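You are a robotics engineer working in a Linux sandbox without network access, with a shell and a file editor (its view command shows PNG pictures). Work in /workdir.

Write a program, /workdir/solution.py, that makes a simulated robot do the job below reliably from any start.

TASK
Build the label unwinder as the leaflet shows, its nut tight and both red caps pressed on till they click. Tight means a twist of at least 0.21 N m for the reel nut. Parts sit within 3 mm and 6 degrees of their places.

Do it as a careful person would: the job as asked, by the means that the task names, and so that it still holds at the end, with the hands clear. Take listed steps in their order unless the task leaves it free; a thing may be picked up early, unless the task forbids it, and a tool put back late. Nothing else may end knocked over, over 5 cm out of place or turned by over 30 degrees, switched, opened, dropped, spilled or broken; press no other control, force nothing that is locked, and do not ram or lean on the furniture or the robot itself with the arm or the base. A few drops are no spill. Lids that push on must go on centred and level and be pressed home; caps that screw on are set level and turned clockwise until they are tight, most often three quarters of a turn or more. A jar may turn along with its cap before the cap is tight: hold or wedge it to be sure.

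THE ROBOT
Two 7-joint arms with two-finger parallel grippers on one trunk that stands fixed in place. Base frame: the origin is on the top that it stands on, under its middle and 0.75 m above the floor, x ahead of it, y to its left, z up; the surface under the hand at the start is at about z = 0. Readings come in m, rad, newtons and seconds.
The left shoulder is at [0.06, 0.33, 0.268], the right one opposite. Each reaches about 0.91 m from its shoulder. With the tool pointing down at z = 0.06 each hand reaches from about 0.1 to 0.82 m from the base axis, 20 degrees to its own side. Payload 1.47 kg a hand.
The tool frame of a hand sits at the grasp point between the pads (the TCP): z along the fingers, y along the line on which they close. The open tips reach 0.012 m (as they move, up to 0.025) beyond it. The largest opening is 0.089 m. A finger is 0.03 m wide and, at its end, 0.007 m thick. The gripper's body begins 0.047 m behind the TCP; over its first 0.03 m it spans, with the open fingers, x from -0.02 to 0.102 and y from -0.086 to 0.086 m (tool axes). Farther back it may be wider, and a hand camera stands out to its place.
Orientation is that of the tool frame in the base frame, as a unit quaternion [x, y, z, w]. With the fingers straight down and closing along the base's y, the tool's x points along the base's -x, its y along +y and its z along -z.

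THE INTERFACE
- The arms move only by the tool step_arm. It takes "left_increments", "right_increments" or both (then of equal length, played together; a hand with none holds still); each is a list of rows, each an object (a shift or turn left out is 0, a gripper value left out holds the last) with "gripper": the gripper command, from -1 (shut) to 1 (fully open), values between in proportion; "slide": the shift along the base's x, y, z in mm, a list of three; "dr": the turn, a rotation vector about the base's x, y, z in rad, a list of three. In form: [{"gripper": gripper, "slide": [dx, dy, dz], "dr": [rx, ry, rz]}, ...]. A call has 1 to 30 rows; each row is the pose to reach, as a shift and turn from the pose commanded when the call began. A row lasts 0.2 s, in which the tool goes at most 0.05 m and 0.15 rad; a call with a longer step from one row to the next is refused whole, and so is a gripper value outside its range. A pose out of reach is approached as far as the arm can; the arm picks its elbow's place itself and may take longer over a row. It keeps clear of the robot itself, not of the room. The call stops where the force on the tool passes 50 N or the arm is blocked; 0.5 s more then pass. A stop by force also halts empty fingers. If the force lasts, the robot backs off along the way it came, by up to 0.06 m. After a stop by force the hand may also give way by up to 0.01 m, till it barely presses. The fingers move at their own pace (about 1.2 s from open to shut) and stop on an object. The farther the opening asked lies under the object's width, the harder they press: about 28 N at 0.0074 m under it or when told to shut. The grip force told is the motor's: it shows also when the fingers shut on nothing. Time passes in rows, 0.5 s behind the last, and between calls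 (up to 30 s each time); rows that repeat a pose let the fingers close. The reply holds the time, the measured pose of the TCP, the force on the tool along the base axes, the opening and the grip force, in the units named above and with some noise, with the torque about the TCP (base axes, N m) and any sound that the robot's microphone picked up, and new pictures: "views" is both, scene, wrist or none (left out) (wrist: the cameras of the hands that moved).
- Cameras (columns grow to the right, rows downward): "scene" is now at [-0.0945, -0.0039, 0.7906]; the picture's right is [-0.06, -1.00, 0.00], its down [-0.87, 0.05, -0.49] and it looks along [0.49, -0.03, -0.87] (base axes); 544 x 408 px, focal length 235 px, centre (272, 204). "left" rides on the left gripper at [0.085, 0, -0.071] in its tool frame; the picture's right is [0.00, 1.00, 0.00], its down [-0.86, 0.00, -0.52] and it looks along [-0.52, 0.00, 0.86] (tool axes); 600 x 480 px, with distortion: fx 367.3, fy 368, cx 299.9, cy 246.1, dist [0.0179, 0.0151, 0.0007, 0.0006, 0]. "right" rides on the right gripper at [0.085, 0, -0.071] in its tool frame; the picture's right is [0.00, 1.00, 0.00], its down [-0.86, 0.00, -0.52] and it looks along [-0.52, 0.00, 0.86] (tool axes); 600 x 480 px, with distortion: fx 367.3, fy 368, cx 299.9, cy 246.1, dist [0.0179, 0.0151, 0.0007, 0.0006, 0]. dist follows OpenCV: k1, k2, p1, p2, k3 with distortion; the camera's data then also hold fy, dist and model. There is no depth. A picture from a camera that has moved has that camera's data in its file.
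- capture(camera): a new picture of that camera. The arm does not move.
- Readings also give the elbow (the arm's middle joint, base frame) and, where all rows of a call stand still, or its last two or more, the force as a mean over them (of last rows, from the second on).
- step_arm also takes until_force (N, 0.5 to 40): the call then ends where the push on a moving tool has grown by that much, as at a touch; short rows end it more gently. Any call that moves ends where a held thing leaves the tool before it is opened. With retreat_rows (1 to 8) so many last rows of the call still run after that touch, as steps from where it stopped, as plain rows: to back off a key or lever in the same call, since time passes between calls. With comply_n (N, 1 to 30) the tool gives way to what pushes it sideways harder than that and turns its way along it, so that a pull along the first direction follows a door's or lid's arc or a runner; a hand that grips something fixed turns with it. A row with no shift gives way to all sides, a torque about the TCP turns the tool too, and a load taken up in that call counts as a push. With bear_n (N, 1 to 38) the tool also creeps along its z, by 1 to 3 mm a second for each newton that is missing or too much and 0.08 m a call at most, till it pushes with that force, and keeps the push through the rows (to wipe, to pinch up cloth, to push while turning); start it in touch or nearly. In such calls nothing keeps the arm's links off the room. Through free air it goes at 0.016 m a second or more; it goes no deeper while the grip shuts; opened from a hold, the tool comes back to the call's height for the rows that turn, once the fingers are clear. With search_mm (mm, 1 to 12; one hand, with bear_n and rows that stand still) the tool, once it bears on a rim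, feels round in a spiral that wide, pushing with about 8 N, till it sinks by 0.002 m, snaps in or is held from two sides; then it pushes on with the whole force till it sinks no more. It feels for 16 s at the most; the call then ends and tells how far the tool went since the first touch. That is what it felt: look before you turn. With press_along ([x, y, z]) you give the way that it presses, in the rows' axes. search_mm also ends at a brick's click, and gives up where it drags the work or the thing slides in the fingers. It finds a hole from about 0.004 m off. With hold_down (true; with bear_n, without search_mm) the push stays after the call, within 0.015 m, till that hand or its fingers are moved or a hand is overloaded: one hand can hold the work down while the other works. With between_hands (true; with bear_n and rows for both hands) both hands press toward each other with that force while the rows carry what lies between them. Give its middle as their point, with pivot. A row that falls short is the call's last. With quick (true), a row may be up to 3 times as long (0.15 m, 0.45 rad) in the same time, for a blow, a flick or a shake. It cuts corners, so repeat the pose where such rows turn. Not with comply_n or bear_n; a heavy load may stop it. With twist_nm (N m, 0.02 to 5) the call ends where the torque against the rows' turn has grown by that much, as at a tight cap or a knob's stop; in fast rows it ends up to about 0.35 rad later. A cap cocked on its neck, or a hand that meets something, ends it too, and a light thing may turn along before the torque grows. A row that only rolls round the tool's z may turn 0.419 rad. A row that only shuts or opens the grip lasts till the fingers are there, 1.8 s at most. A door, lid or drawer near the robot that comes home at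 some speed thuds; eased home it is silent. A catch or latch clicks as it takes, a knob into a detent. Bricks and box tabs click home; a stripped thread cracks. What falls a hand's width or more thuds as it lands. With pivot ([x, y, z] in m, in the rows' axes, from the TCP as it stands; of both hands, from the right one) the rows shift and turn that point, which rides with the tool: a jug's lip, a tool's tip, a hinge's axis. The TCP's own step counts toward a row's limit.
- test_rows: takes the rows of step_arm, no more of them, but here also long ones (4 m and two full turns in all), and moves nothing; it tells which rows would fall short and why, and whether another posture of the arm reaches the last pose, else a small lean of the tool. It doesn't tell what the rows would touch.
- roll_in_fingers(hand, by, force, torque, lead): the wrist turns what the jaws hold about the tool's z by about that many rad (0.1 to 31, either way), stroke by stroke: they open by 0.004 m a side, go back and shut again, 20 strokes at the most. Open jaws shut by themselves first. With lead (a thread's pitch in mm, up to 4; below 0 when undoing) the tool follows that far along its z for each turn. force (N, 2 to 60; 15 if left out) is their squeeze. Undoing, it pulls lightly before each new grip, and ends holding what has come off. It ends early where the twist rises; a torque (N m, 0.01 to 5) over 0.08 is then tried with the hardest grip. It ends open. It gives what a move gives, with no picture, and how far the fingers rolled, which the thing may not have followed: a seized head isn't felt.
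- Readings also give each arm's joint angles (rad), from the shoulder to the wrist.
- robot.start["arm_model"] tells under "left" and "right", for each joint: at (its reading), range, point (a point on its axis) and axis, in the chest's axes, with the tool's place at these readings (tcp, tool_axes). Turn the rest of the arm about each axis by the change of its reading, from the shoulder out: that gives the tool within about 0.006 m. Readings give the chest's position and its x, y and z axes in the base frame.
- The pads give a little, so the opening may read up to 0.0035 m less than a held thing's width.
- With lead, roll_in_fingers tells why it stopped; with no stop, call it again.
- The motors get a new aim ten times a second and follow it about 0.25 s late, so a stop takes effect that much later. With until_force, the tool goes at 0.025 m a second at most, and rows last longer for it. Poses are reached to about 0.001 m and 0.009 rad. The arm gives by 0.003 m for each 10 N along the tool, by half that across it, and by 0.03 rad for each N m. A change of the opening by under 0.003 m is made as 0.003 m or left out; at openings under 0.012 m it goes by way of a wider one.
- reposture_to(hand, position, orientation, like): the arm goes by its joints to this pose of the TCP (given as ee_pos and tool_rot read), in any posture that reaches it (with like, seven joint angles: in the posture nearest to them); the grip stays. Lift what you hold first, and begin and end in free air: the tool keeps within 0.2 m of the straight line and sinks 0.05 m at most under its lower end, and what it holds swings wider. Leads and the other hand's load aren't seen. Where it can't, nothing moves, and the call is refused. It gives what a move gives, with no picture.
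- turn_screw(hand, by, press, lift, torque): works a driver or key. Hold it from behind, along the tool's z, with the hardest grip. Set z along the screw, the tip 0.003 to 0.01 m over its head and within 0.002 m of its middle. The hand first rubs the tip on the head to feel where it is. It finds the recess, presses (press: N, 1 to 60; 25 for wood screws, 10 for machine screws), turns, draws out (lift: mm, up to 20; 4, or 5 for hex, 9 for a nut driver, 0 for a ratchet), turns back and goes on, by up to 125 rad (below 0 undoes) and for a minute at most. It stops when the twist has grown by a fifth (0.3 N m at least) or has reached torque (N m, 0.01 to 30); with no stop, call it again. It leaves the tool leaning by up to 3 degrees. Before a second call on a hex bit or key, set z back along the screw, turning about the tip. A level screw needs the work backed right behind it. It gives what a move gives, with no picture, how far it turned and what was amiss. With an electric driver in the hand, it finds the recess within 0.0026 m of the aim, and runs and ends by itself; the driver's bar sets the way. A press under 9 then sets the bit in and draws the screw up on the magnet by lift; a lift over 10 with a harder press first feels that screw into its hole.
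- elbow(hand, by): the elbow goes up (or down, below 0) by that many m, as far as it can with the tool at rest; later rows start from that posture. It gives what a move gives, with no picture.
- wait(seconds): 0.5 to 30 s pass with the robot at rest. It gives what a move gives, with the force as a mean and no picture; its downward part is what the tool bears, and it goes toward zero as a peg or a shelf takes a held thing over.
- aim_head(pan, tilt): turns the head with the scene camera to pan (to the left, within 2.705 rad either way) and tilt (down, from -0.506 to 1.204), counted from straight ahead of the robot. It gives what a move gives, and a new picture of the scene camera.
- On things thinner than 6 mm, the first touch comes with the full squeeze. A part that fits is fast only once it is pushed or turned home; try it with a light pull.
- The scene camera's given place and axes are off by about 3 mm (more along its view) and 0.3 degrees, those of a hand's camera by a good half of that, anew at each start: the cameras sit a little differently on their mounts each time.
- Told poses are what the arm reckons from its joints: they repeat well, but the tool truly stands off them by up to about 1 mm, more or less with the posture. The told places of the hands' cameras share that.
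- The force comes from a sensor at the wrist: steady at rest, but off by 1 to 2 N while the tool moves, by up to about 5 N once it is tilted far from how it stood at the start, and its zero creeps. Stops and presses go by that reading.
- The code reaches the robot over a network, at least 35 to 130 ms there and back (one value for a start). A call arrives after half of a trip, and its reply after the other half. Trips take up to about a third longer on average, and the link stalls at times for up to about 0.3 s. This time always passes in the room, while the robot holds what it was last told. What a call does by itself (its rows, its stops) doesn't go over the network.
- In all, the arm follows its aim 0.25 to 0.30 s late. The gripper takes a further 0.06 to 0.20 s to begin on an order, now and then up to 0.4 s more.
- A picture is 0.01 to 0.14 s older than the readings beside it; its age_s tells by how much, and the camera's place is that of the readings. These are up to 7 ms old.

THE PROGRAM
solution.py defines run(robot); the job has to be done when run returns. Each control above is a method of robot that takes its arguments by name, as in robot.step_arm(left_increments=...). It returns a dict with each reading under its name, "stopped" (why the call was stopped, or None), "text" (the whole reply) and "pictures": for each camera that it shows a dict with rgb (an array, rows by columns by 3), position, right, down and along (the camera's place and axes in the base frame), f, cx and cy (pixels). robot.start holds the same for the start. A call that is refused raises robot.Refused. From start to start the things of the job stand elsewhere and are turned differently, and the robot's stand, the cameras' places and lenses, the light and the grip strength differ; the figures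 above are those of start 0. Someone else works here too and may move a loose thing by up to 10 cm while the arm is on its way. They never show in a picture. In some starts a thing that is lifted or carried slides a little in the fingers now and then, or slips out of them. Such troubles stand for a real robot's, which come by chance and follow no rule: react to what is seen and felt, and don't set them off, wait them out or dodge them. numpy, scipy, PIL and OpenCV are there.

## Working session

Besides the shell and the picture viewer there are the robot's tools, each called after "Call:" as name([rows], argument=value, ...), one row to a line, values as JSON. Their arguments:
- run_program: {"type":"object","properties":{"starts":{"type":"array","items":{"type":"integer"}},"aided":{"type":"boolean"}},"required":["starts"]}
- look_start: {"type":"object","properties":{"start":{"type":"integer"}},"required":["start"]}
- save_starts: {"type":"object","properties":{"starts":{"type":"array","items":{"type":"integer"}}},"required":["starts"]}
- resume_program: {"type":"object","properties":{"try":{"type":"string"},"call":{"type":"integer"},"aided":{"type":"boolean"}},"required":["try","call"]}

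Start 0 reads:
clock: 0.0
left_ee_pos: [0.3839, 0.0748, 0.2914]
left_tool_rot: [0.002, 1.0, 0.0, 0.0]
left_force: [0.0, 0.0, 0.0]
left_moment: [0.0, 0.0, 0.0]
left_opening: 0.0887
left_finger_force: 0.0
left_joint angles: [0.752, -0.223, -0.075, 2.094, -0.017, 1.272, -2.463]
left_elbow: [0.0521, 0.343, 0.5651]
right_ee_pos: [0.3031, -0.2479, 0.3927]
right_tool_rot: [-0.001, 1.0, 0.001, 0.0]
right_force: [0.0, 0.0, 0.0]
right_moment: [0.0, 0.0, 0.0]
right_opening: 0.0887
right_finger_force: 0.0
right_joint angles: [1.042, -0.81, -0.389, 2.155, -0.281, 1.747, -2.428]
right_elbow: [-0.013, -0.4939, 0.5049]
chest position: [-0.0001, -0.0001, 0.2681]
chest axes: [[1.0, -0.0001, 0.0], [0.0001, 1.0, 0.0], [0.0, 0.0, 1.0]]
head pan, tilt: [-0.059, 1.061]
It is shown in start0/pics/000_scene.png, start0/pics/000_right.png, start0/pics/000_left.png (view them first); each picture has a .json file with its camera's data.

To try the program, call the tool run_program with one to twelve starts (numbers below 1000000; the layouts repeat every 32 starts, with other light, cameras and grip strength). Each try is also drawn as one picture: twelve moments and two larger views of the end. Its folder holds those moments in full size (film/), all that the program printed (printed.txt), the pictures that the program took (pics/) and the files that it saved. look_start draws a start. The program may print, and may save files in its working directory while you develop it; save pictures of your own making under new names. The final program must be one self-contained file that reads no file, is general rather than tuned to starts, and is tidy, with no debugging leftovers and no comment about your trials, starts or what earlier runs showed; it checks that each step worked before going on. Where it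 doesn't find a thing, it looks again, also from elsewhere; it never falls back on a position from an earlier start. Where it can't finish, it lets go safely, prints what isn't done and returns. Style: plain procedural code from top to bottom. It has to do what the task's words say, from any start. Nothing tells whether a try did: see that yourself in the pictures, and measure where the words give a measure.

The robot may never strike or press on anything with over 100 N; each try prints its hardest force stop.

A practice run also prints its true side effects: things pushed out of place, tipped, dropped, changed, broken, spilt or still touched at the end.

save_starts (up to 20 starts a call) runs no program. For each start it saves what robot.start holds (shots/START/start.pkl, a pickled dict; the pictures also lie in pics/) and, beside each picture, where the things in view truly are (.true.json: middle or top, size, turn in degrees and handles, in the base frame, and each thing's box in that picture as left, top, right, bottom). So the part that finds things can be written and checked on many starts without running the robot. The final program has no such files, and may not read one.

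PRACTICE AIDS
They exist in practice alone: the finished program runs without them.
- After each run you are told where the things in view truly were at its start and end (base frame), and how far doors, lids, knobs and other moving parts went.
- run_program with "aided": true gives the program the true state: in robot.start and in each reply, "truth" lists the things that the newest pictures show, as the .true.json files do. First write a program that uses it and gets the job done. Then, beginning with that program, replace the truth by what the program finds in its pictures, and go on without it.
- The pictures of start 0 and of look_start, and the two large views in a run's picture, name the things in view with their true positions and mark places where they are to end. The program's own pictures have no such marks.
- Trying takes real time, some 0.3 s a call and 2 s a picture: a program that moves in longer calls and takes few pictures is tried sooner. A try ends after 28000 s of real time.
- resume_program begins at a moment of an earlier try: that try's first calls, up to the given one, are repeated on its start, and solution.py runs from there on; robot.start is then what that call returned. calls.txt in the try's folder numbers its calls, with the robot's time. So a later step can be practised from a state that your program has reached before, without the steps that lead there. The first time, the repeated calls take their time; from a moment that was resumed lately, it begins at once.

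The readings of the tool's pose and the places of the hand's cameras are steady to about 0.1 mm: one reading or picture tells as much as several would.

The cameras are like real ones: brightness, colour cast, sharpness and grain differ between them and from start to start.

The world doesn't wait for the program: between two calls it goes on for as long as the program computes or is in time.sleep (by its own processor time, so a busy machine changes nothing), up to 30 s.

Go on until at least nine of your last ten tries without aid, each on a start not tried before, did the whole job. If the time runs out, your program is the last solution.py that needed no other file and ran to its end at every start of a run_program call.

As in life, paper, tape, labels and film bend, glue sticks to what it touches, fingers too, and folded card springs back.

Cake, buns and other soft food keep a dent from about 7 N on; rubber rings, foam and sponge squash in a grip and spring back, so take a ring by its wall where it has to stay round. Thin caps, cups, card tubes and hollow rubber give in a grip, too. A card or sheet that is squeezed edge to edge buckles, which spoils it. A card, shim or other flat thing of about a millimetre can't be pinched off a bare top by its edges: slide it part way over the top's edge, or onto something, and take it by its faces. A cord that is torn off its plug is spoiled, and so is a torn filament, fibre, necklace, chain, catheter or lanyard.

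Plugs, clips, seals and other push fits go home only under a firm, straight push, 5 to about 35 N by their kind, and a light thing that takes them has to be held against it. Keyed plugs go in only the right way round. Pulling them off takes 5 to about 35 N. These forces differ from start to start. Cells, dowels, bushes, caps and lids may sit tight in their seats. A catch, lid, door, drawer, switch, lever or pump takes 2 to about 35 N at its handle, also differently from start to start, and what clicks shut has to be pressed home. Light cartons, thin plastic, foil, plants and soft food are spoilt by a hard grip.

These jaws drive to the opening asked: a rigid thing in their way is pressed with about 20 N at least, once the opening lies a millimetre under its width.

```bash
cd /workdir; ls -laR . | head -50; cat start0/pics/*.json; nproc; free -g; python3 -V
```

```text
.:
total 16
drwxr-xr-x  4 agent agent 4096 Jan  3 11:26 .
drwxr-xr-x 22 root  root  4096 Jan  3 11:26 ..
drwxr-xr-x  2 agent agent 4096 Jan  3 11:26 pics
drwxr-xr-x  3 agent agent 4096 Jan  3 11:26 start0

./pics:
total 8
drwxr-xr-x 2 agent agent 4096 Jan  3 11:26 .
drwxr-xr-x 4 agent agent 4096 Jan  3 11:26 ..

./start0:
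total 12
drwxr-xr-x 3 agent agent 4096 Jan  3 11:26 .
drwxr-xr-x 4 agent agent 4096 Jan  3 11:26 ..
drwxr-xr-x 2 agent agent 4096 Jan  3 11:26 pics

./start0/pics:
total 1108
drwxr-xr-x 2 agent agent   4096 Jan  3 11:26 .
drwxr-xr-x 3 agent agent   4096 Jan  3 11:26 ..
-rw-r--r-- 1 agent agent    274 Jan  1  1970 000_left.json
-rw-r--r-- 1 agent agent 406857 Jan  1  1970 000_left.png
-rw-r--r-- 1 agent agent    273 Jan  1  1970 000_right.json
-rw-r--r-- 1 agent agent 341351 Jan  1  1970 000_right.png
-rw-r--r-- 1 agent agent    201 Jan  1  1970 000_scene.json
-rw-r--r-- 1 agent agent 358892 Jan  1  1970 000_scene.png
{"position": [0.2986, 0.0759, 0.3618], "right": [0.0039, 1.0, -0.0003], "down": [0.8555, -0.0031, 0.5179], "along": [0.5179, -0.0023, -0.8555], "f": 367.3, "cx": 299.9, "cy": 246.1, "fy": 368.0, "dist": [0.0179, 0.0151, 0.0007, 0.0006, 0], "model": "radial", "age_s": 0.032}{"position": [0.217, -0.2481, 0.4636], "right": [-0.0008, 1.0, -0.0002], "down": [0.8548, 0.0008, 0.5189], "along": [0.5189, 0.0002, -0.8548], "f": 367.3, "cx": 299.9, "cy": 246.1, "fy": 368.0, "dist": [0.0179, 0.0151, 0.0007, 0.0006, 0], "model": "radial", "age_s": 0.054}{"position": [-0.0945, -0.0039, 0.7906], "right": [-0.0601, -0.9982, 0.0], "down": [-0.8717, 0.0525, -0.4872], "along": [0.4863, -0.0293, -0.8733], "f": 234.6, "cx": 272.0, "cy": 204.0, "age_s": 0.024}2
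               total        used        free      shared  buff/cache   available
Mem:               3           0           3           0           0           3
Swap:              0           0           0
Python 3.13.15
```

View /workdir/start0/pics/000_scene.png

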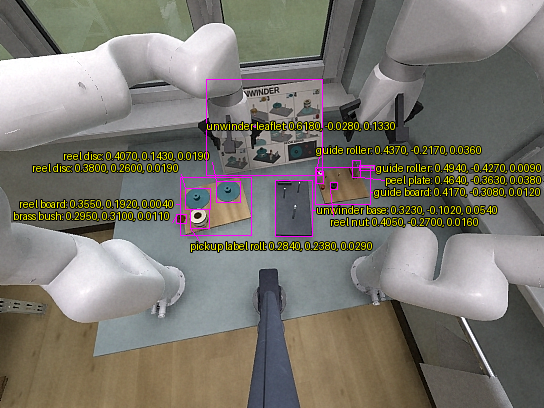

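View /workdir/start0/pics/000_left.png

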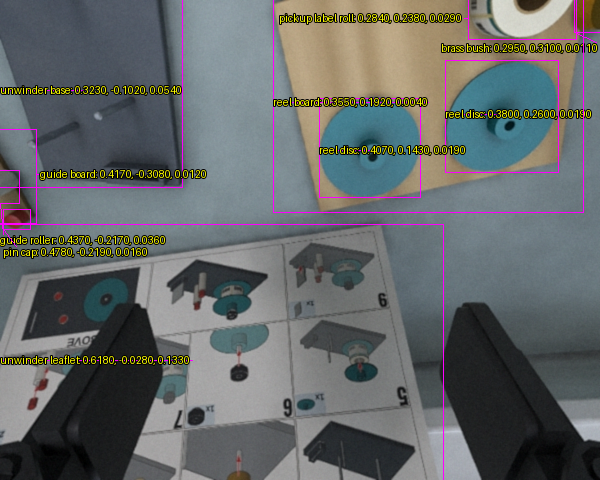

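View /workdir/start0/pics/000_right.png

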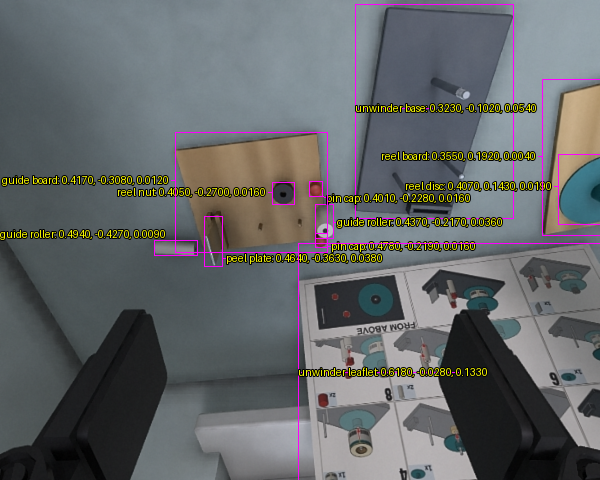

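Call:
save_starts(starts=[0,1,2,3,4,5,6,7,8,9,10,11,12,13,14,15,16,17,18,19])

```text
shots/0: start.pkl, pics/000_scene.true.json, pics/000_right.true.json, pics/000_left.true.json
shots/1: start.pkl, pics/000_scene.true.json, pics/000_right.true.json, pics/000_left.true.json
shots/2: start.pkl, pics/000_scene.true.json, pics/000_right.true.json, pics/000_left.true.json
shots/3: start.pkl, pics/000_scene.true.json, pics/000_right.true.json, pics/000_left.true.json
shots/4: start.pkl, pics/000_scene.true.json, pics/000_right.true.json, pics/000_left.true.json
shots/5: start.pkl, pics/000_scene.true.json, pics/000_right.true.json, pics/000_left.true.json
shots/6: start.pkl, pics/000_scene.true.json, pics/000_right.true.json, pics/000_left.true.json
shots/7: start.pkl, pics/000_scene.true.json, pics/000_right.true.json, pics/000_left.true.json
shots/8: start.pkl, pics/000_scene.true.json, pics/000_right.true.json, pics/000_left.true.json
start 9: the simulator could not run this start; take another
shots/10: start.pkl, pics/000_scene.true.json, pics/000_right.true.json, pics/000_left.true.json
shots/11: start.pkl, pics/000_scene.true.json, pics/000_right.true.json, pics/000_left.true.json
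shots/12: start.pkl, pics/000_scene.true.json, pics/000_right.true.json, pics/000_left.true.json
shots/13: start.pkl, pics/000_scene.true.json, pics/000_right.true.json, pics/000_left.true.json
shots/14: start.pkl, pics/000_scene.true.json, pics/000_right.true.json, pics/000_left.true.json
shots/15: start.pkl, pics/000_scene.true.json, pics/000_right.true.json, pics/000_left.true.json
start 16: the simulator could not run this start; take another
shots/17: start.pkl, pics/000_scene.true.json, pics/000_right.true.json, pics/000_left.true.json
shots/18: start.pkl, pics/000_scene.true.json, pics/000_right.true.json, pics/000_left.true.json
shots/19: start.pkl, pics/000_scene.true.json, pics/000_right.true.json, pics/000_left.true.json
```

Call:
look_start(start=1)

```text
clock: 0.0
left_ee_pos: [0.4623, 0.0267, 0.3887]
left_tool_rot: [0.0, 1.0, -0.001, 0.0]
left_force: [0.0, 0.0, 0.0]
left_moment: [0.0, 0.0, 0.0]
left_opening: 0.0887
left_finger_force: 0.0
left_joint angles: [0.426, 0.119, 0.243, 1.44, -0.028, 1.585, -2.475]
left_elbow: [0.1331, 0.2831, 0.553]
right_ee_pos: [0.5495, -0.3296, 0.3572]
right_tool_rot: [0.001, 1.0, 0.0, 0.001]
right_force: [0.0, 0.0, 0.0]
right_moment: [0.0, 0.0, 0.0]
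right_opening: 0.0887
right_finger_force: 0.1
right_joint angles: [1.847, -0.492, -1.48, 1.595, -0.492, 1.592, -2.772]
right_elbow: [0.1471, -0.4451, 0.5279]
chest position: [-0.0, -0.0002, 0.268]
chest axes: [[1.0, 0.0, 0.0], [0.0, 1.0, 0.0], [0.0, 0.0, 1.0]]
head pan, tilt: [-0.173, 1.079]
pictures: runs/002_start1/pics/000_scene.png, runs/002_start1/pics/000_right.png, runs/002_start1/pics/000_left.png
```

```bash
cd /workdir; python3 -c "
import json
for t in json.load(open('shots/0/pics/000_scene.true.json')): print(t)
" ; cat shots/0/pics/000_scene.true.json | head -c 600; python3 -c "
import pickle
s=pickle.load(open('shots/0/start.pkl','rb'))
for k,v in s.items():
    if k!='pictures': print(k,':',v)
print({k:list(v) for k,v in s['pictures'].items()})
"
```

```text
time_s
things
{"time_s": 0.0, "things": [{"name": "unwinder base", "centre": [0.323, -0.102, 0.054], "size": [0.23, 0.13, 0.108], "yaw": -4.0, "tilt": 0, "foot_top_z": [0.0, 0.108], "box": [275, 180, 312, 236]}, {"name": "reel disc", "centre": [0.38, 0.26, 0.019], "size": [0.096, 0.096, 0.021], "yaw": -77.0, "tilt": 0, "foot_top_z": [0.008, 0.029], "box": [185, 188, 210, 209]}, {"name": "reel disc", "centre": [0.407, 0.143, 0.019], "size": [0.096, 0.096, 0.021], "yaw": -77.0, "tilt": 0, "foot_top_z": [0.008, 0.029], "box": [216, 181, 240, 202]}, {"name": "pickup label roll", "centre": [0.284, 0.238, 0.029],stopped : None
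text : clock: 0.0
left_ee_pos: [0.3839, 0.0748, 0.2914]
left_tool_rot: [0.002, 1.0, 0.0, 0.0]
left_force: [0.0, 0.0, 0.0]
left_moment: [0.0, 0.0, 0.0]
left_opening: 0.0887
left_finger_force: 0.0
left_joint angles: [0.752, -0.223, -0.075, 2.094, -0.017, 1.272, -2.463]
left_elbow: [0.0521, 0.343, 0.5651]
right_ee_pos: [0.3031, -0.2479, 0.3927]
right_tool_rot: [-0.001, 1.0, 0.001, 0.0]
right_force: [0.0, 0.0, 0.0]
right_moment: [0.0, 0.0, 0.0]
right_opening: 0.0887
right_finger_force: 0.0
right_joint angles: [1.042, -0.81, -0.389, 2.155, -0.281, 1.747, -2.428]
right_elbow: [-0.013, -0.4939, 0.5049]
chest position: [-0.0001, -0.0001, 0.2681]
chest axes: [[1.0, -0.0001, 0.0], [0.0001, 1.0, 0.0], [0.0, 0.0, 1.0]]
head pan, tilt: [-0.059, 1.061]
clock : 0.0
left_ee_pos : [0.3839, 0.0748, 0.2914]
left_tool_rot : [0.002, 1.0, 0.0, 0.0]
left_force : [0.0, 0.0, 0.0]
left_moment : [0.0, 0.0, 0.0]
left_opening : 0.0887
left_finger_force : 0.0
left_joint angles : [0.752, -0.223, -0.075, 2.094, -0.017, 1.272, -2.463]
left_elbow : [0.0521, 0.343, 0.5651]
right_ee_pos : [0.3031, -0.2479, 0.3927]
right_tool_rot : [-0.001, 1.0, 0.001, 0.0]
right_force : [0.0, 0.0, 0.0]
right_moment : [0.0, 0.0, 0.0]
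right_opening : 0.0887
right_finger_force : 0.0
right_joint angles : [1.042, -0.81, -0.389, 2.155, -0.281, 1.747, -2.428]
right_elbow : [-0.013, -0.4939, 0.5049]
chest position : [-0.0001, -0.0001, 0.2681]
chest axes : [[1.0, -0.0001, 0.0], [0.0001, 1.0, 0.0], [0.0, 0.0, 1.0]]
head pan, tilt : [-0.059, 1.061]
arm_model : {'left': {'at': [0.75136, -0.2241, -0.07575, 2.09352, -0.01798, 1.27252, -2.46231], 'range': [[-3.05433, 3.05433], [-2.02458, 2.05949], [-3.05433, 3.05433], [-0.05236, 3.15905], [-3.05433, 3.05433], [-1.65806, 3.10669], [-3.05433, 3.05433]], 'point': [[0.06, 0.33, 0.0], [0.06, 0.33, 0.0], [0.0124, 0.3745, 0.2857], [0.0524, 0.3425, 0.2973], [0.3249, 0.1227, 0.2704], [0.3249, 0.1227, 0.2704], [0.3838, 0.0748, 0.1734]], 'axis': [[0.0, 0.0, -1.0], [0.6827, 0.7307, 0.0], [0.1624, -0.1518, -0.975], [0.6268, 0.779, -0.0168], [-0.7414, 0.6029, 0.2948], [0.631, 0.7758, 0.0004], [0.0005, -0.0009, 1.0]], 'slides': [False, False, False, False, False, False, False], 'tcp': [0.3838, 0.0749, 0.0236], 'tool_axes': [[-1.0, 0.0035, 0.0005], [0.0035, 1.0, 0.0009], [-0.0005, 0.0009, -1.0]]}, 'right': {'at': [1.04214, -0.80983, -0.38834, 2.15618, -0.28187, 1.74777, -2.42705], 'range': [[-3.05433, 3.05433], [-2.02458, 2.05949], [-3.05433, 3.05433], [-0.05236, 3.15905], [-3.05433, 3.05433], [-1.65806, 3.10669], [-3.05433, 3.05433]], 'point': [[0.06, -0.33, 0.0], [0.06, -0.33, 0.0], [-0.047, -0.5132, 0.2021], [-0.013, -0.4943, 0.2373], [0.2456, -0.2982, 0.3713], [0.2456, -0.2982, 0.3713], [0.3031, -0.2481, 0.2745]], 'axis': [[0.0, 0.0, 1.0], [-0.8635, 0.5044, 0.0], [-0.3653, -0.6253, 0.6896], [-0.6674, 0.6924, 0.2743], [0.7427, 0.6456, 0.1776], [-0.6561, 0.7547, 0.0006], [0.0008, 0.0015, -1.0]], 'slides': [False, False, False, False, False, False, False], 'tcp': [0.3032, -0.2479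, 0.1247], 'tool_axes': [[-1.0, -0.0011, -0.0008], [-0.0011, 1.0, 0.0015], [0.0008, 0.0015, -1.0]]}}
{'scene': ['position', 'right', 'down', 'along', 'f', 'cx', 'cy', 'age_s', 'rgb'], 'right': ['position', 'right', 'down', 'along', 'f', 'cx', 'cy', 'fy', 'dist', 'model', 'age_s', 'rgb'], 'left': ['position', 'right', 'down', 'along', 'f', 'cx', 'cy', 'fy', 'dist', 'model', 'age_s', 'rgb']}
```

View /workdir/runs/002_start1/pics/000_scene.png

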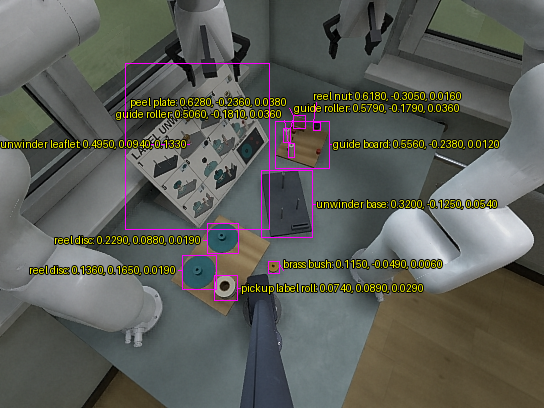

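View /workdir/runs/002_start1/pics/000_left.png

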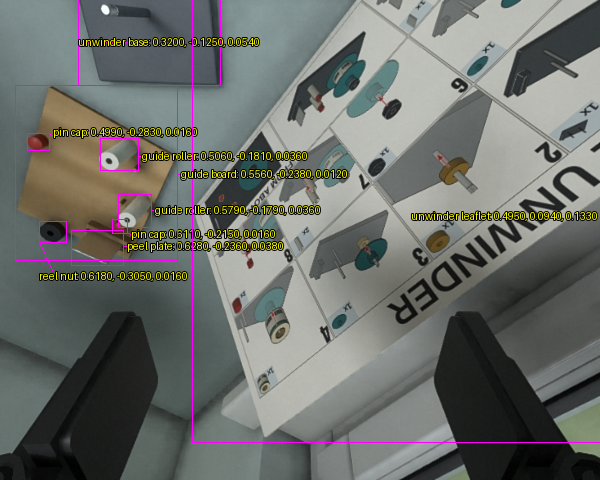

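Call:
save_starts(starts=[20,21,22,23,24,25,26,27,28,29,30,31,41,48,32,33])

```text
shots/20: start.pkl, pics/000_scene.true.json, pics/000_right.true.json, pics/000_left.true.json
shots/21: start.pkl, pics/000_scene.true.json, pics/000_right.true.json, pics/000_left.true.json
shots/22: start.pkl, pics/000_scene.true.json, pics/000_right.true.json, pics/000_left.true.json
shots/23: start.pkl, pics/000_scene.true.json, pics/000_right.true.json, pics/000_left.true.json
shots/24: start.pkl, pics/000_scene.true.json, pics/000_right.true.json, pics/000_left.true.json
shots/25: start.pkl, pics/000_scene.true.json, pics/000_right.true.json, pics/000_left.true.json
shots/26: start.pkl, pics/000_scene.true.json, pics/000_right.true.json, pics/000_left.true.json
shots/27: start.pkl, pics/000_scene.true.json, pics/000_right.true.json, pics/000_left.true.json
shots/28: start.pkl, pics/000_scene.true.json, pics/000_right.true.json, pics/000_left.true.json
shots/29: start.pkl, pics/000_scene.true.json, pics/000_right.true.json, pics/000_left.true.json
shots/30: start.pkl, pics/000_scene.true.json, pics/000_right.true.json, pics/000_left.true.json
shots/31: start.pkl, pics/000_scene.true.json, pics/000_right.true.json, pics/000_left.true.json
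shots/41: start.pkl, pics/000_scene.true.json, pics/000_right.true.json, pics/000_left.true.json
shots/48: start.pkl, pics/000_scene.true.json, pics/000_right.true.json, pics/000_left.true.json
shots/32: start.pkl, pics/000_scene.true.json, pics/000_right.true.json, pics/000_left.true.json
shots/33: start.pkl, pics/000_scene.true.json, pics/000_right.true.json, pics/000_left.true.json
```

```bash
cd /workdir; cat > tab.py <<'E'
import json,glob,sys,pickle
for s in sys.argv[1:]:
    th={}
    for c in ['scene','left','right']:
        try: d=json.load(open(f'shots/{s}/pics/000_{c}.true.json'))
        except: continue
        for t in d['things']:
            th[(t['name'],tuple(t['centre']))]=t
    if not th: continue
    print('==',s)
    for k in sorted(th):
        t=th[k]; print('  ',{a:b for a,b in t.items() if a!='box'}.values())
E
python3 tab.py 0 1 2 3 32 33
```

```text
== 0
   dict_values(['brass bush', [0.295, 0.31, 0.011], [0.032, 0.032, 0.012], 78.0, 22, [-0.002, 0.025]])
   dict_values(['guide board', [0.417, -0.308, 0.012], [0.18, 0.15, 0.024], -83.0, 0, [0.0, 0.024]])
   dict_values(['guide roller', [0.437, -0.217, 0.036], [0.02, 0.02, 0.055], 65.0, 0, [0.008, 0.063]])
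   dict_values(['guide roller', [0.494, -0.427, 0.009], [0.02, 0.02, 0.055], 177.0, 90, [-0.004, 0.022]])
   dict_values(['peel plate', [0.464, -0.363, 0.038], [0.004, 0.044, 0.06], -83.0, 0, [0.008, 0.068]])
   dict_values(['pickup label roll', [0.284, 0.238, 0.029], [0.056, 0.056, 0.042], -77.0, 0, [0.008, 0.05]])
   dict_values(['pin cap', [0.401, -0.228, 0.016], [0.016, 0.016, 0.016], -174.0, 0, [0.008, 0.024]])
   dict_values(['pin cap', [0.478, -0.219, 0.016], [0.016, 0.016, 0.016], 37.0, 0, [0.008, 0.024]])
   dict_values(['reel board', [0.355, 0.192, 0.004], [0.24, 0.19, 0.008], -77.0, 0, [0.0, 0.008]])
   dict_values(['reel disc', [0.38, 0.26, 0.019], [0.096, 0.096, 0.021], -77.0, 0, [0.008, 0.029]])
   dict_values(['reel disc', [0.407, 0.143, 0.019], [0.096, 0.096, 0.021], -77.0, 0, [0.008, 0.029]])
   dict_values(['reel nut', [0.405, -0.27, 0.016], [0.028, 0.028, 0.016], 76.0, 0, [0.008, 0.024]])
   dict_values(['unwinder base', [0.323, -0.102, 0.054], [0.23, 0.13, 0.108], -4.0, 0, [0.0, 0.108]])
   dict_values(['unwinder leaflet', [0.618, -0.028, 0.133], [0.42, 0.193, 0.265], -81.0, 0, [0.0, 0.265]])
== 1
   dict_values(['brass bush', [0.115, -0.049, 0.006], [0.032, 0.032, 0.012], 153.0, 0, [0.0, 0.012]])
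   dict_values(['guide board', [0.556, -0.238, 0.012], [0.18, 0.15, 0.024], -32.0, 0, [0.0, 0.024]])
   dict_values(['guide roller', [0.506, -0.181, 0.036], [0.02, 0.02, 0.055], -167.0, 0, [0.008, 0.063]])
   dict_values(['guide roller', [0.579, -0.179, 0.036], [0.02, 0.02, 0.055], -46.0, 0, [0.008, 0.063]])
   dict_values(['peel plate', [0.628, -0.236, 0.038], [0.004, 0.044, 0.06], -32.0, 0, [0.008, 0.068]])
   dict_values(['pickup label roll', [0.074, 0.089, 0.029], [0.056, 0.056, 0.042], -40.0, 0, [0.008, 0.05]])
   dict_values(['pin cap', [0.499, -0.283, 0.016], [0.016, 0.016, 0.016], 163.0, 0, [0.008, 0.024]])
   dict_values(['pin cap', [0.611, -0.215, 0.016], [0.016, 0.016, 0.016], 2.0, 0, [0.008, 0.024]])
   dict_values(['reel disc', [0.136, 0.165, 0.019], [0.096, 0.096, 0.021], -40.0, 0, [0.008, 0.029]])
   dict_values(['reel disc', [0.229, 0.088, 0.019], [0.096, 0.096, 0.021], -40.0, 0, [0.008, 0.029]])
   dict_values(['reel nut', [0.618, -0.305, 0.016], [0.028, 0.028, 0.016], -71.0, 0, [0.008, 0.024]])
   dict_values(['unwinder base', [0.32, -0.125, 0.054], [0.23, 0.13, 0.108], 179.0, 0, [0.0, 0.108]])
   dict_values(['unwinder leaflet', [0.495, 0.094, 0.133], [0.42, 0.193, 0.265], -41.0, 0, [0.0, 0.265]])
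== 2
   dict_values(['brass bush', [0.129, 0.084, 0.014], [0.032, 0.032, 0.012], 100.0, 0, [0.008, 0.02]])
   dict_values(['guide board', [0.495, -0.266, 0.012], [0.18, 0.15, 0.024], -53.0, 0, [0.0, 0.024]])
   dict_values(['guide roller', [0.384, -0.299, 0.009], [0.02, 0.02, 0.055], -59.0, 90, [-0.004, 0.022]])
   dict_values(['guide roller', [0.468, -0.136, 0.009], [0.02, 0.02, 0.055], -142.0, 90, [-0.004, 0.022]])
   dict_values(['peel plate', [0.563, -0.29, 0.038], [0.004, 0.044, 0.06], -53.0, 0, [0.008, 0.068]])
   dict_values(['pickup label roll', [0.076, 0.13, 0.029], [0.056, 0.056, 0.042], -42.0, 0, [0.008, 0.05]])
   dict_values(['pin cap', [0.473, -0.331, 0.016], [0.016, 0.016, 0.016], 52.0, 0, [0.008, 0.024]])
   dict_values(['pin cap', [0.511, -0.279, 0.016], [0.016, 0.016, 0.016], 165.0, 0, [0.008, 0.024]])
   dict_values(['reel disc', [0.143, 0.202, 0.019], [0.096, 0.096, 0.021], -42.0, 0, [0.008, 0.029]])
   dict_values(['reel disc', [0.231, 0.121, 0.019], [0.096, 0.096, 0.021], -42.0, 0, [0.008, 0.029]])
   dict_values(['reel nut', [0.511, -0.224, 0.016], [0.028, 0.028, 0.016], -8.0, 0, [0.008, 0.024]])
   dict_values(['right window handle', [0.575, 0.294, 0.527], [[0.569, 0.289, 0.488]], 'turns', [-0.8, -0.6, 0.0], [0.603, 0.314, 0.568], 0.0, [0.0, 90.0]])
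   dict_values(['unwinder base', [0.264, -0.073, 0.054], [0.23, 0.13, 0.108], -149.0, 0, [0.0, 0.108]])
   dict_values(['unwinder leaflet', [0.536, 0.054, 0.133], [0.42, 0.193, 0.265], -55.0, 0, [0.0, 0.265]])
== 3
   dict_values(['brass bush', [0.121, -0.04, 0.012], [0.032, 0.032, 0.012], 178.0, 23, [-0.003, 0.026]])
   dict_values(['guide board', [0.487, -0.324, 0.012], [0.18, 0.15, 0.024], -50.0, 0, [0.0, 0.024]])
   dict_values(['guide roller', [0.502, -0.208, 0.028], [0.02, 0.02, 0.055], 42.0, 0, [0.0, 0.055]])
   dict_values(['guide roller', [0.528, -0.326, 0.036], [0.02, 0.02, 0.055], -123.0, 0, [0.008, 0.063]])
   dict_values(['peel plate', [0.556, -0.344, 0.038], [0.004, 0.044, 0.06], -50.0, 0, [0.008, 0.068]])
   dict_values(['pickup label roll', [0.075, 0.08, 0.029], [0.056, 0.056, 0.042], -50.0, 0, [0.008, 0.05]])
   dict_values(['pin cap', [0.433, -0.293, 0.016], [0.016, 0.016, 0.016], -51.0, 0, [0.008, 0.024]])
   dict_values(['pin cap', [0.571, -0.383, 0.008], [0.016, 0.016, 0.016], 97.0, 0, [0.0, 0.016]])
   dict_values(['reel disc', [0.15, 0.144, 0.019], [0.096, 0.096, 0.021], -50.0, 0, [0.008, 0.029]])
   dict_values(['reel disc', [0.228, 0.052, 0.019], [0.096, 0.096, 0.021], -50.0, 0, [0.008, 0.029]])
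   dict_values(['reel nut', [0.475, -0.336, 0.016], [0.028, 0.028, 0.016], -129.0, 0, [0.008, 0.024]])
   dict_values(['right window handle', [0.532, 0.24, 0.527], [[0.527, 0.234, 0.488]], 'turns', [-0.76, -0.65, 0.0], [0.559, 0.261, 0.568], 0.0, [0.0, 90.0]])
   dict_values(['unwinder base', [0.316, -0.15, 0.054], [0.23, 0.13, 0.108], 89.0, 0, [0.0, 0.108]])
   dict_values(['unwinder leaflet', [0.492, 0.023, 0.133], [0.42, 0.193, 0.265], -47.0, 0, [0.0, 0.265]])
== 32
   dict_values(['brass bush', [0.295, 0.31, 0.011], [0.032, 0.032, 0.012], 78.0, 22, [-0.002, 0.025]])
   dict_values(['guide board', [0.417, -0.308, 0.012], [0.18, 0.15, 0.024], -83.0, 0, [0.0, 0.024]])
   dict_values(['guide roller', [0.437, -0.217, 0.036], [0.02, 0.02, 0.055], 65.0, 0, [0.008, 0.063]])
   dict_values(['guide roller', [0.494, -0.427, 0.009], [0.02, 0.02, 0.055], 177.0, 90, [-0.004, 0.022]])
   dict_values(['peel plate', [0.464, -0.363, 0.038], [0.004, 0.044, 0.06], -83.0, 0, [0.008, 0.068]])
   dict_values(['pickup label roll', [0.284, 0.238, 0.029], [0.056, 0.056, 0.042], -77.0, 0, [0.008, 0.05]])
   dict_values(['pin cap', [0.401, -0.228, 0.016], [0.016, 0.016, 0.016], -174.0, 0, [0.008, 0.024]])
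   dict_values(['pin cap', [0.478, -0.219, 0.016], [0.016, 0.016, 0.016], 37.0, 0, [0.008, 0.024]])
   dict_values(['reel board', [0.355, 0.192, 0.004], [0.24, 0.19, 0.008], -77.0, 0, [0.0, 0.008]])
   dict_values(['reel disc', [0.38, 0.26, 0.019], [0.096, 0.096, 0.021], -77.0, 0, [0.008, 0.029]])
   dict_values(['reel disc', [0.407, 0.143, 0.019], [0.096, 0.096, 0.021], -77.0, 0, [0.008, 0.029]])
   dict_values(['reel nut', [0.405, -0.27, 0.016], [0.028, 0.028, 0.016], 76.0, 0, [0.008, 0.024]])
   dict_values(['right window handle', [0.766, 0.137, 0.527], [[0.759, 0.136, 0.488]], 'turns', [-0.99, -0.12, 0.0], [0.801, 0.141, 0.568], 0.0, [0.0, 90.0]])
   dict_values(['unwinder base', [0.323, -0.102, 0.054], [0.23, 0.13, 0.108], -4.0, 0, [0.0, 0.108]])
   dict_values(['unwinder leaflet', [0.618, -0.028, 0.133], [0.42, 0.193, 0.265], -81.0, 0, [0.0, 0.265]])
== 33
   dict_values(['brass bush', [0.115, -0.049, 0.006], [0.032, 0.032, 0.012], 153.0, 0, [0.0, 0.012]])
   dict_values(['guide board', [0.556, -0.238, 0.012], [0.18, 0.15, 0.024], -32.0, 0, [0.0, 0.024]])
   dict_values(['guide roller', [0.506, -0.181, 0.036], [0.02, 0.02, 0.055], -167.0, 0, [0.008, 0.063]])
   dict_values(['guide roller', [0.579, -0.179, 0.036], [0.02, 0.02, 0.055], -46.0, 0, [0.008, 0.063]])
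   dict_values(['peel plate', [0.628, -0.236, 0.038], [0.004, 0.044, 0.06], -32.0, 0, [0.008, 0.068]])
   dict_values(['pickup label roll', [0.074, 0.089, 0.029], [0.056, 0.056, 0.042], -40.0, 0, [0.008, 0.05]])
   dict_values(['pin cap', [0.499, -0.283, 0.016], [0.016, 0.016, 0.016], 163.0, 0, [0.008, 0.024]])
   dict_values(['pin cap', [0.611, -0.215, 0.016], [0.016, 0.016, 0.016], 2.0, 0, [0.008, 0.024]])
   dict_values(['reel board', [0.157, 0.096, 0.004], [0.24, 0.19, 0.008], -40.0, 0, [0.0, 0.008]])
   dict_values(['reel disc', [0.136, 0.165, 0.019], [0.096, 0.096, 0.021], -40.0, 0, [0.008, 0.029]])
   dict_values(['reel disc', [0.229, 0.088, 0.019], [0.096, 0.096, 0.021], -40.0, 0, [0.008, 0.029]])
   dict_values(['reel nut', [0.618, -0.305, 0.016], [0.028, 0.028, 0.016], -71.0, 0, [0.008, 0.024]])
   dict_values(['unwinder base', [0.32, -0.125, 0.054], [0.23, 0.13, 0.108], 179.0, 0, [0.0, 0.108]])
   dict_values(['unwinder leaflet', [0.495, 0.094, 0.133], [0.42, 0.193, 0.265], -41.0, 0, [0.0, 0.265]])
```

```bash
cd /workdir; python3 -c "import matplotlib; print(matplotlib.__version__)"; python3 -c "import cv2,scipy,numpy; print(cv2.__version__,scipy.__version__,numpy.__version__)"; pip list 2>/dev/null; which gcc g++ cc
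cat > lay.py <<'E'
import json,glob,sys,pickle,numpy as np,cv2
L=list(range(32)); L[9]=41; L[16]=48
def things(s):
    th={}
    for c in ['scene','left','right']:
        try: d=json.load(open(f'shots/{s}/pics/000_{c}.true.json'))
        except: continue
        for t in d['things']:
            if 'centre' in t: th[(t['name'],tuple(t['centre']))]=t
    return [th[k] for k in sorted(th)]
if __name__=='__main__':
  ims=[]
  for s in L:
    S=380; im=np.full((360,480,3),255,np.uint8)
    P=lambda x,y:(int(240-y*S),int(330-x*S))
    for sy in(.33,-.33): cv2.circle(im,P(.06,sy),int(.05*S),(0,0,0),1)
    cv2.circle(im,P(0,0),int(.04*S),(0,0,0),1)
    for t in things(s):
        n=t['name'];c=t['centre'];sz=t['size'];a=np.radians(t['yaw'])
        col={'brass bush':(0,170,220),'guide roller':(200,0,200),'pin cap':(0,0,255),'reel disc':(160,140,0),'reel nut':(0,0,0),'pickup label roll':(0,160,0)}.get(n,(100,100,100))
        R=np.array([[np.cos(a),-np.sin(a)],[np.sin(a),np.cos(a)]])
        if n in('unwinder base','reel board','guide board','unwinder leaflet','peel plate'):
            pts=[np.array(c[:2])+R@np.array([i*sz[0]/2,j*sz[1]/2]) for i,j in[(1,1),(1,-1),(-1,-1),(-1,1)]]
            cv2.polylines(im,[np.array([P(*p) for p in pts])],True,col,1)
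            if n=='unwinder base': cv2.line(im,P(*c[:2]),P(*(np.array(c[:2])+R@[.115,0])),col,1)
        else:
            cv2.circle(im,P(*c[:2]),int(sz[0]/2*S),col,-1 if t['tilt']>5 else 1)
            if t['tilt']>5: cv2.putText(im,str(t['tilt']),P(c[0],c[1]-.02),0,.35,col)
    cv2.putText(im,str(s),(5,20),0,.7,(0,0,0)); cv2.rectangle(im,(0,0),(479,359),(0,0,0))
    ims.append(im)
  for k in range(2):
    cv2.imwrite(f'lay{k}.png',np.vstack([np.hstack(ims[k*16+i*4:k*16+i*4+4]) for i in range(4)]))
E
python3 lay.py
```

```text
4.12.0 1.16.1 2.3.5Traceback (most recent call last):
  File "<string>", line 1, in <module>
    import matplotlib; print(matplotlib.__version__)
    ^^^^^^^^^^^^^^^^^
ModuleNotFoundError: No module named 'matplotlib'
which: no gcc in (/usr/local/sbin:/usr/local/bin:/usr/sbin:/usr/bin:/sbin:/bin)
which: no g++ in (/usr/local/sbin:/usr/local/bin:/usr/sbin:/usr/bin:/sbin:/bin)
which: no cc in (/usr/local/sbin:/usr/local/bin:/usr/sbin:/usr/bin:/sbin:/bin)
Traceback (most recent call last):
  File "/workdir/lay.py", line 19, in <module>
    n=t['name'];c=t['centre'];sz=t['size'];a=np.radians(t['yaw'])
                                 ~^^^^^^^^
KeyError: 'size'
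```

View /workdir/lay0.png

```text
The path /workdir/lay0.png does not exist. Please provide a valid path.
```

View /workdir/lay1.png

```text
The path /workdir/lay1.png does not exist. Please provide a valid path.
```

```bash
cd /workdir; sed -i "s/if 'centre' in t:/if 'centre' in t and 'size' in t:/" lay.py; python3 lay.py; cat shots/*/pics/*.true.json | grep -o '"name": "[^"]*"' | sort | uniq -c
```

```text
    102 "name": "brass bush"
    102 "name": "guide board"
    204 "name": "guide roller"
    102 "name": "peel plate"
    102 "name": "pickup label roll"
    189 "name": "pin cap"
     81 "name": "reel board"
    204 "name": "reel disc"
    102 "name": "reel nut"
     54 "name": "right window handle"
    102 "name": "unwinder base"
    102 "name": "unwinder leaflet"
```

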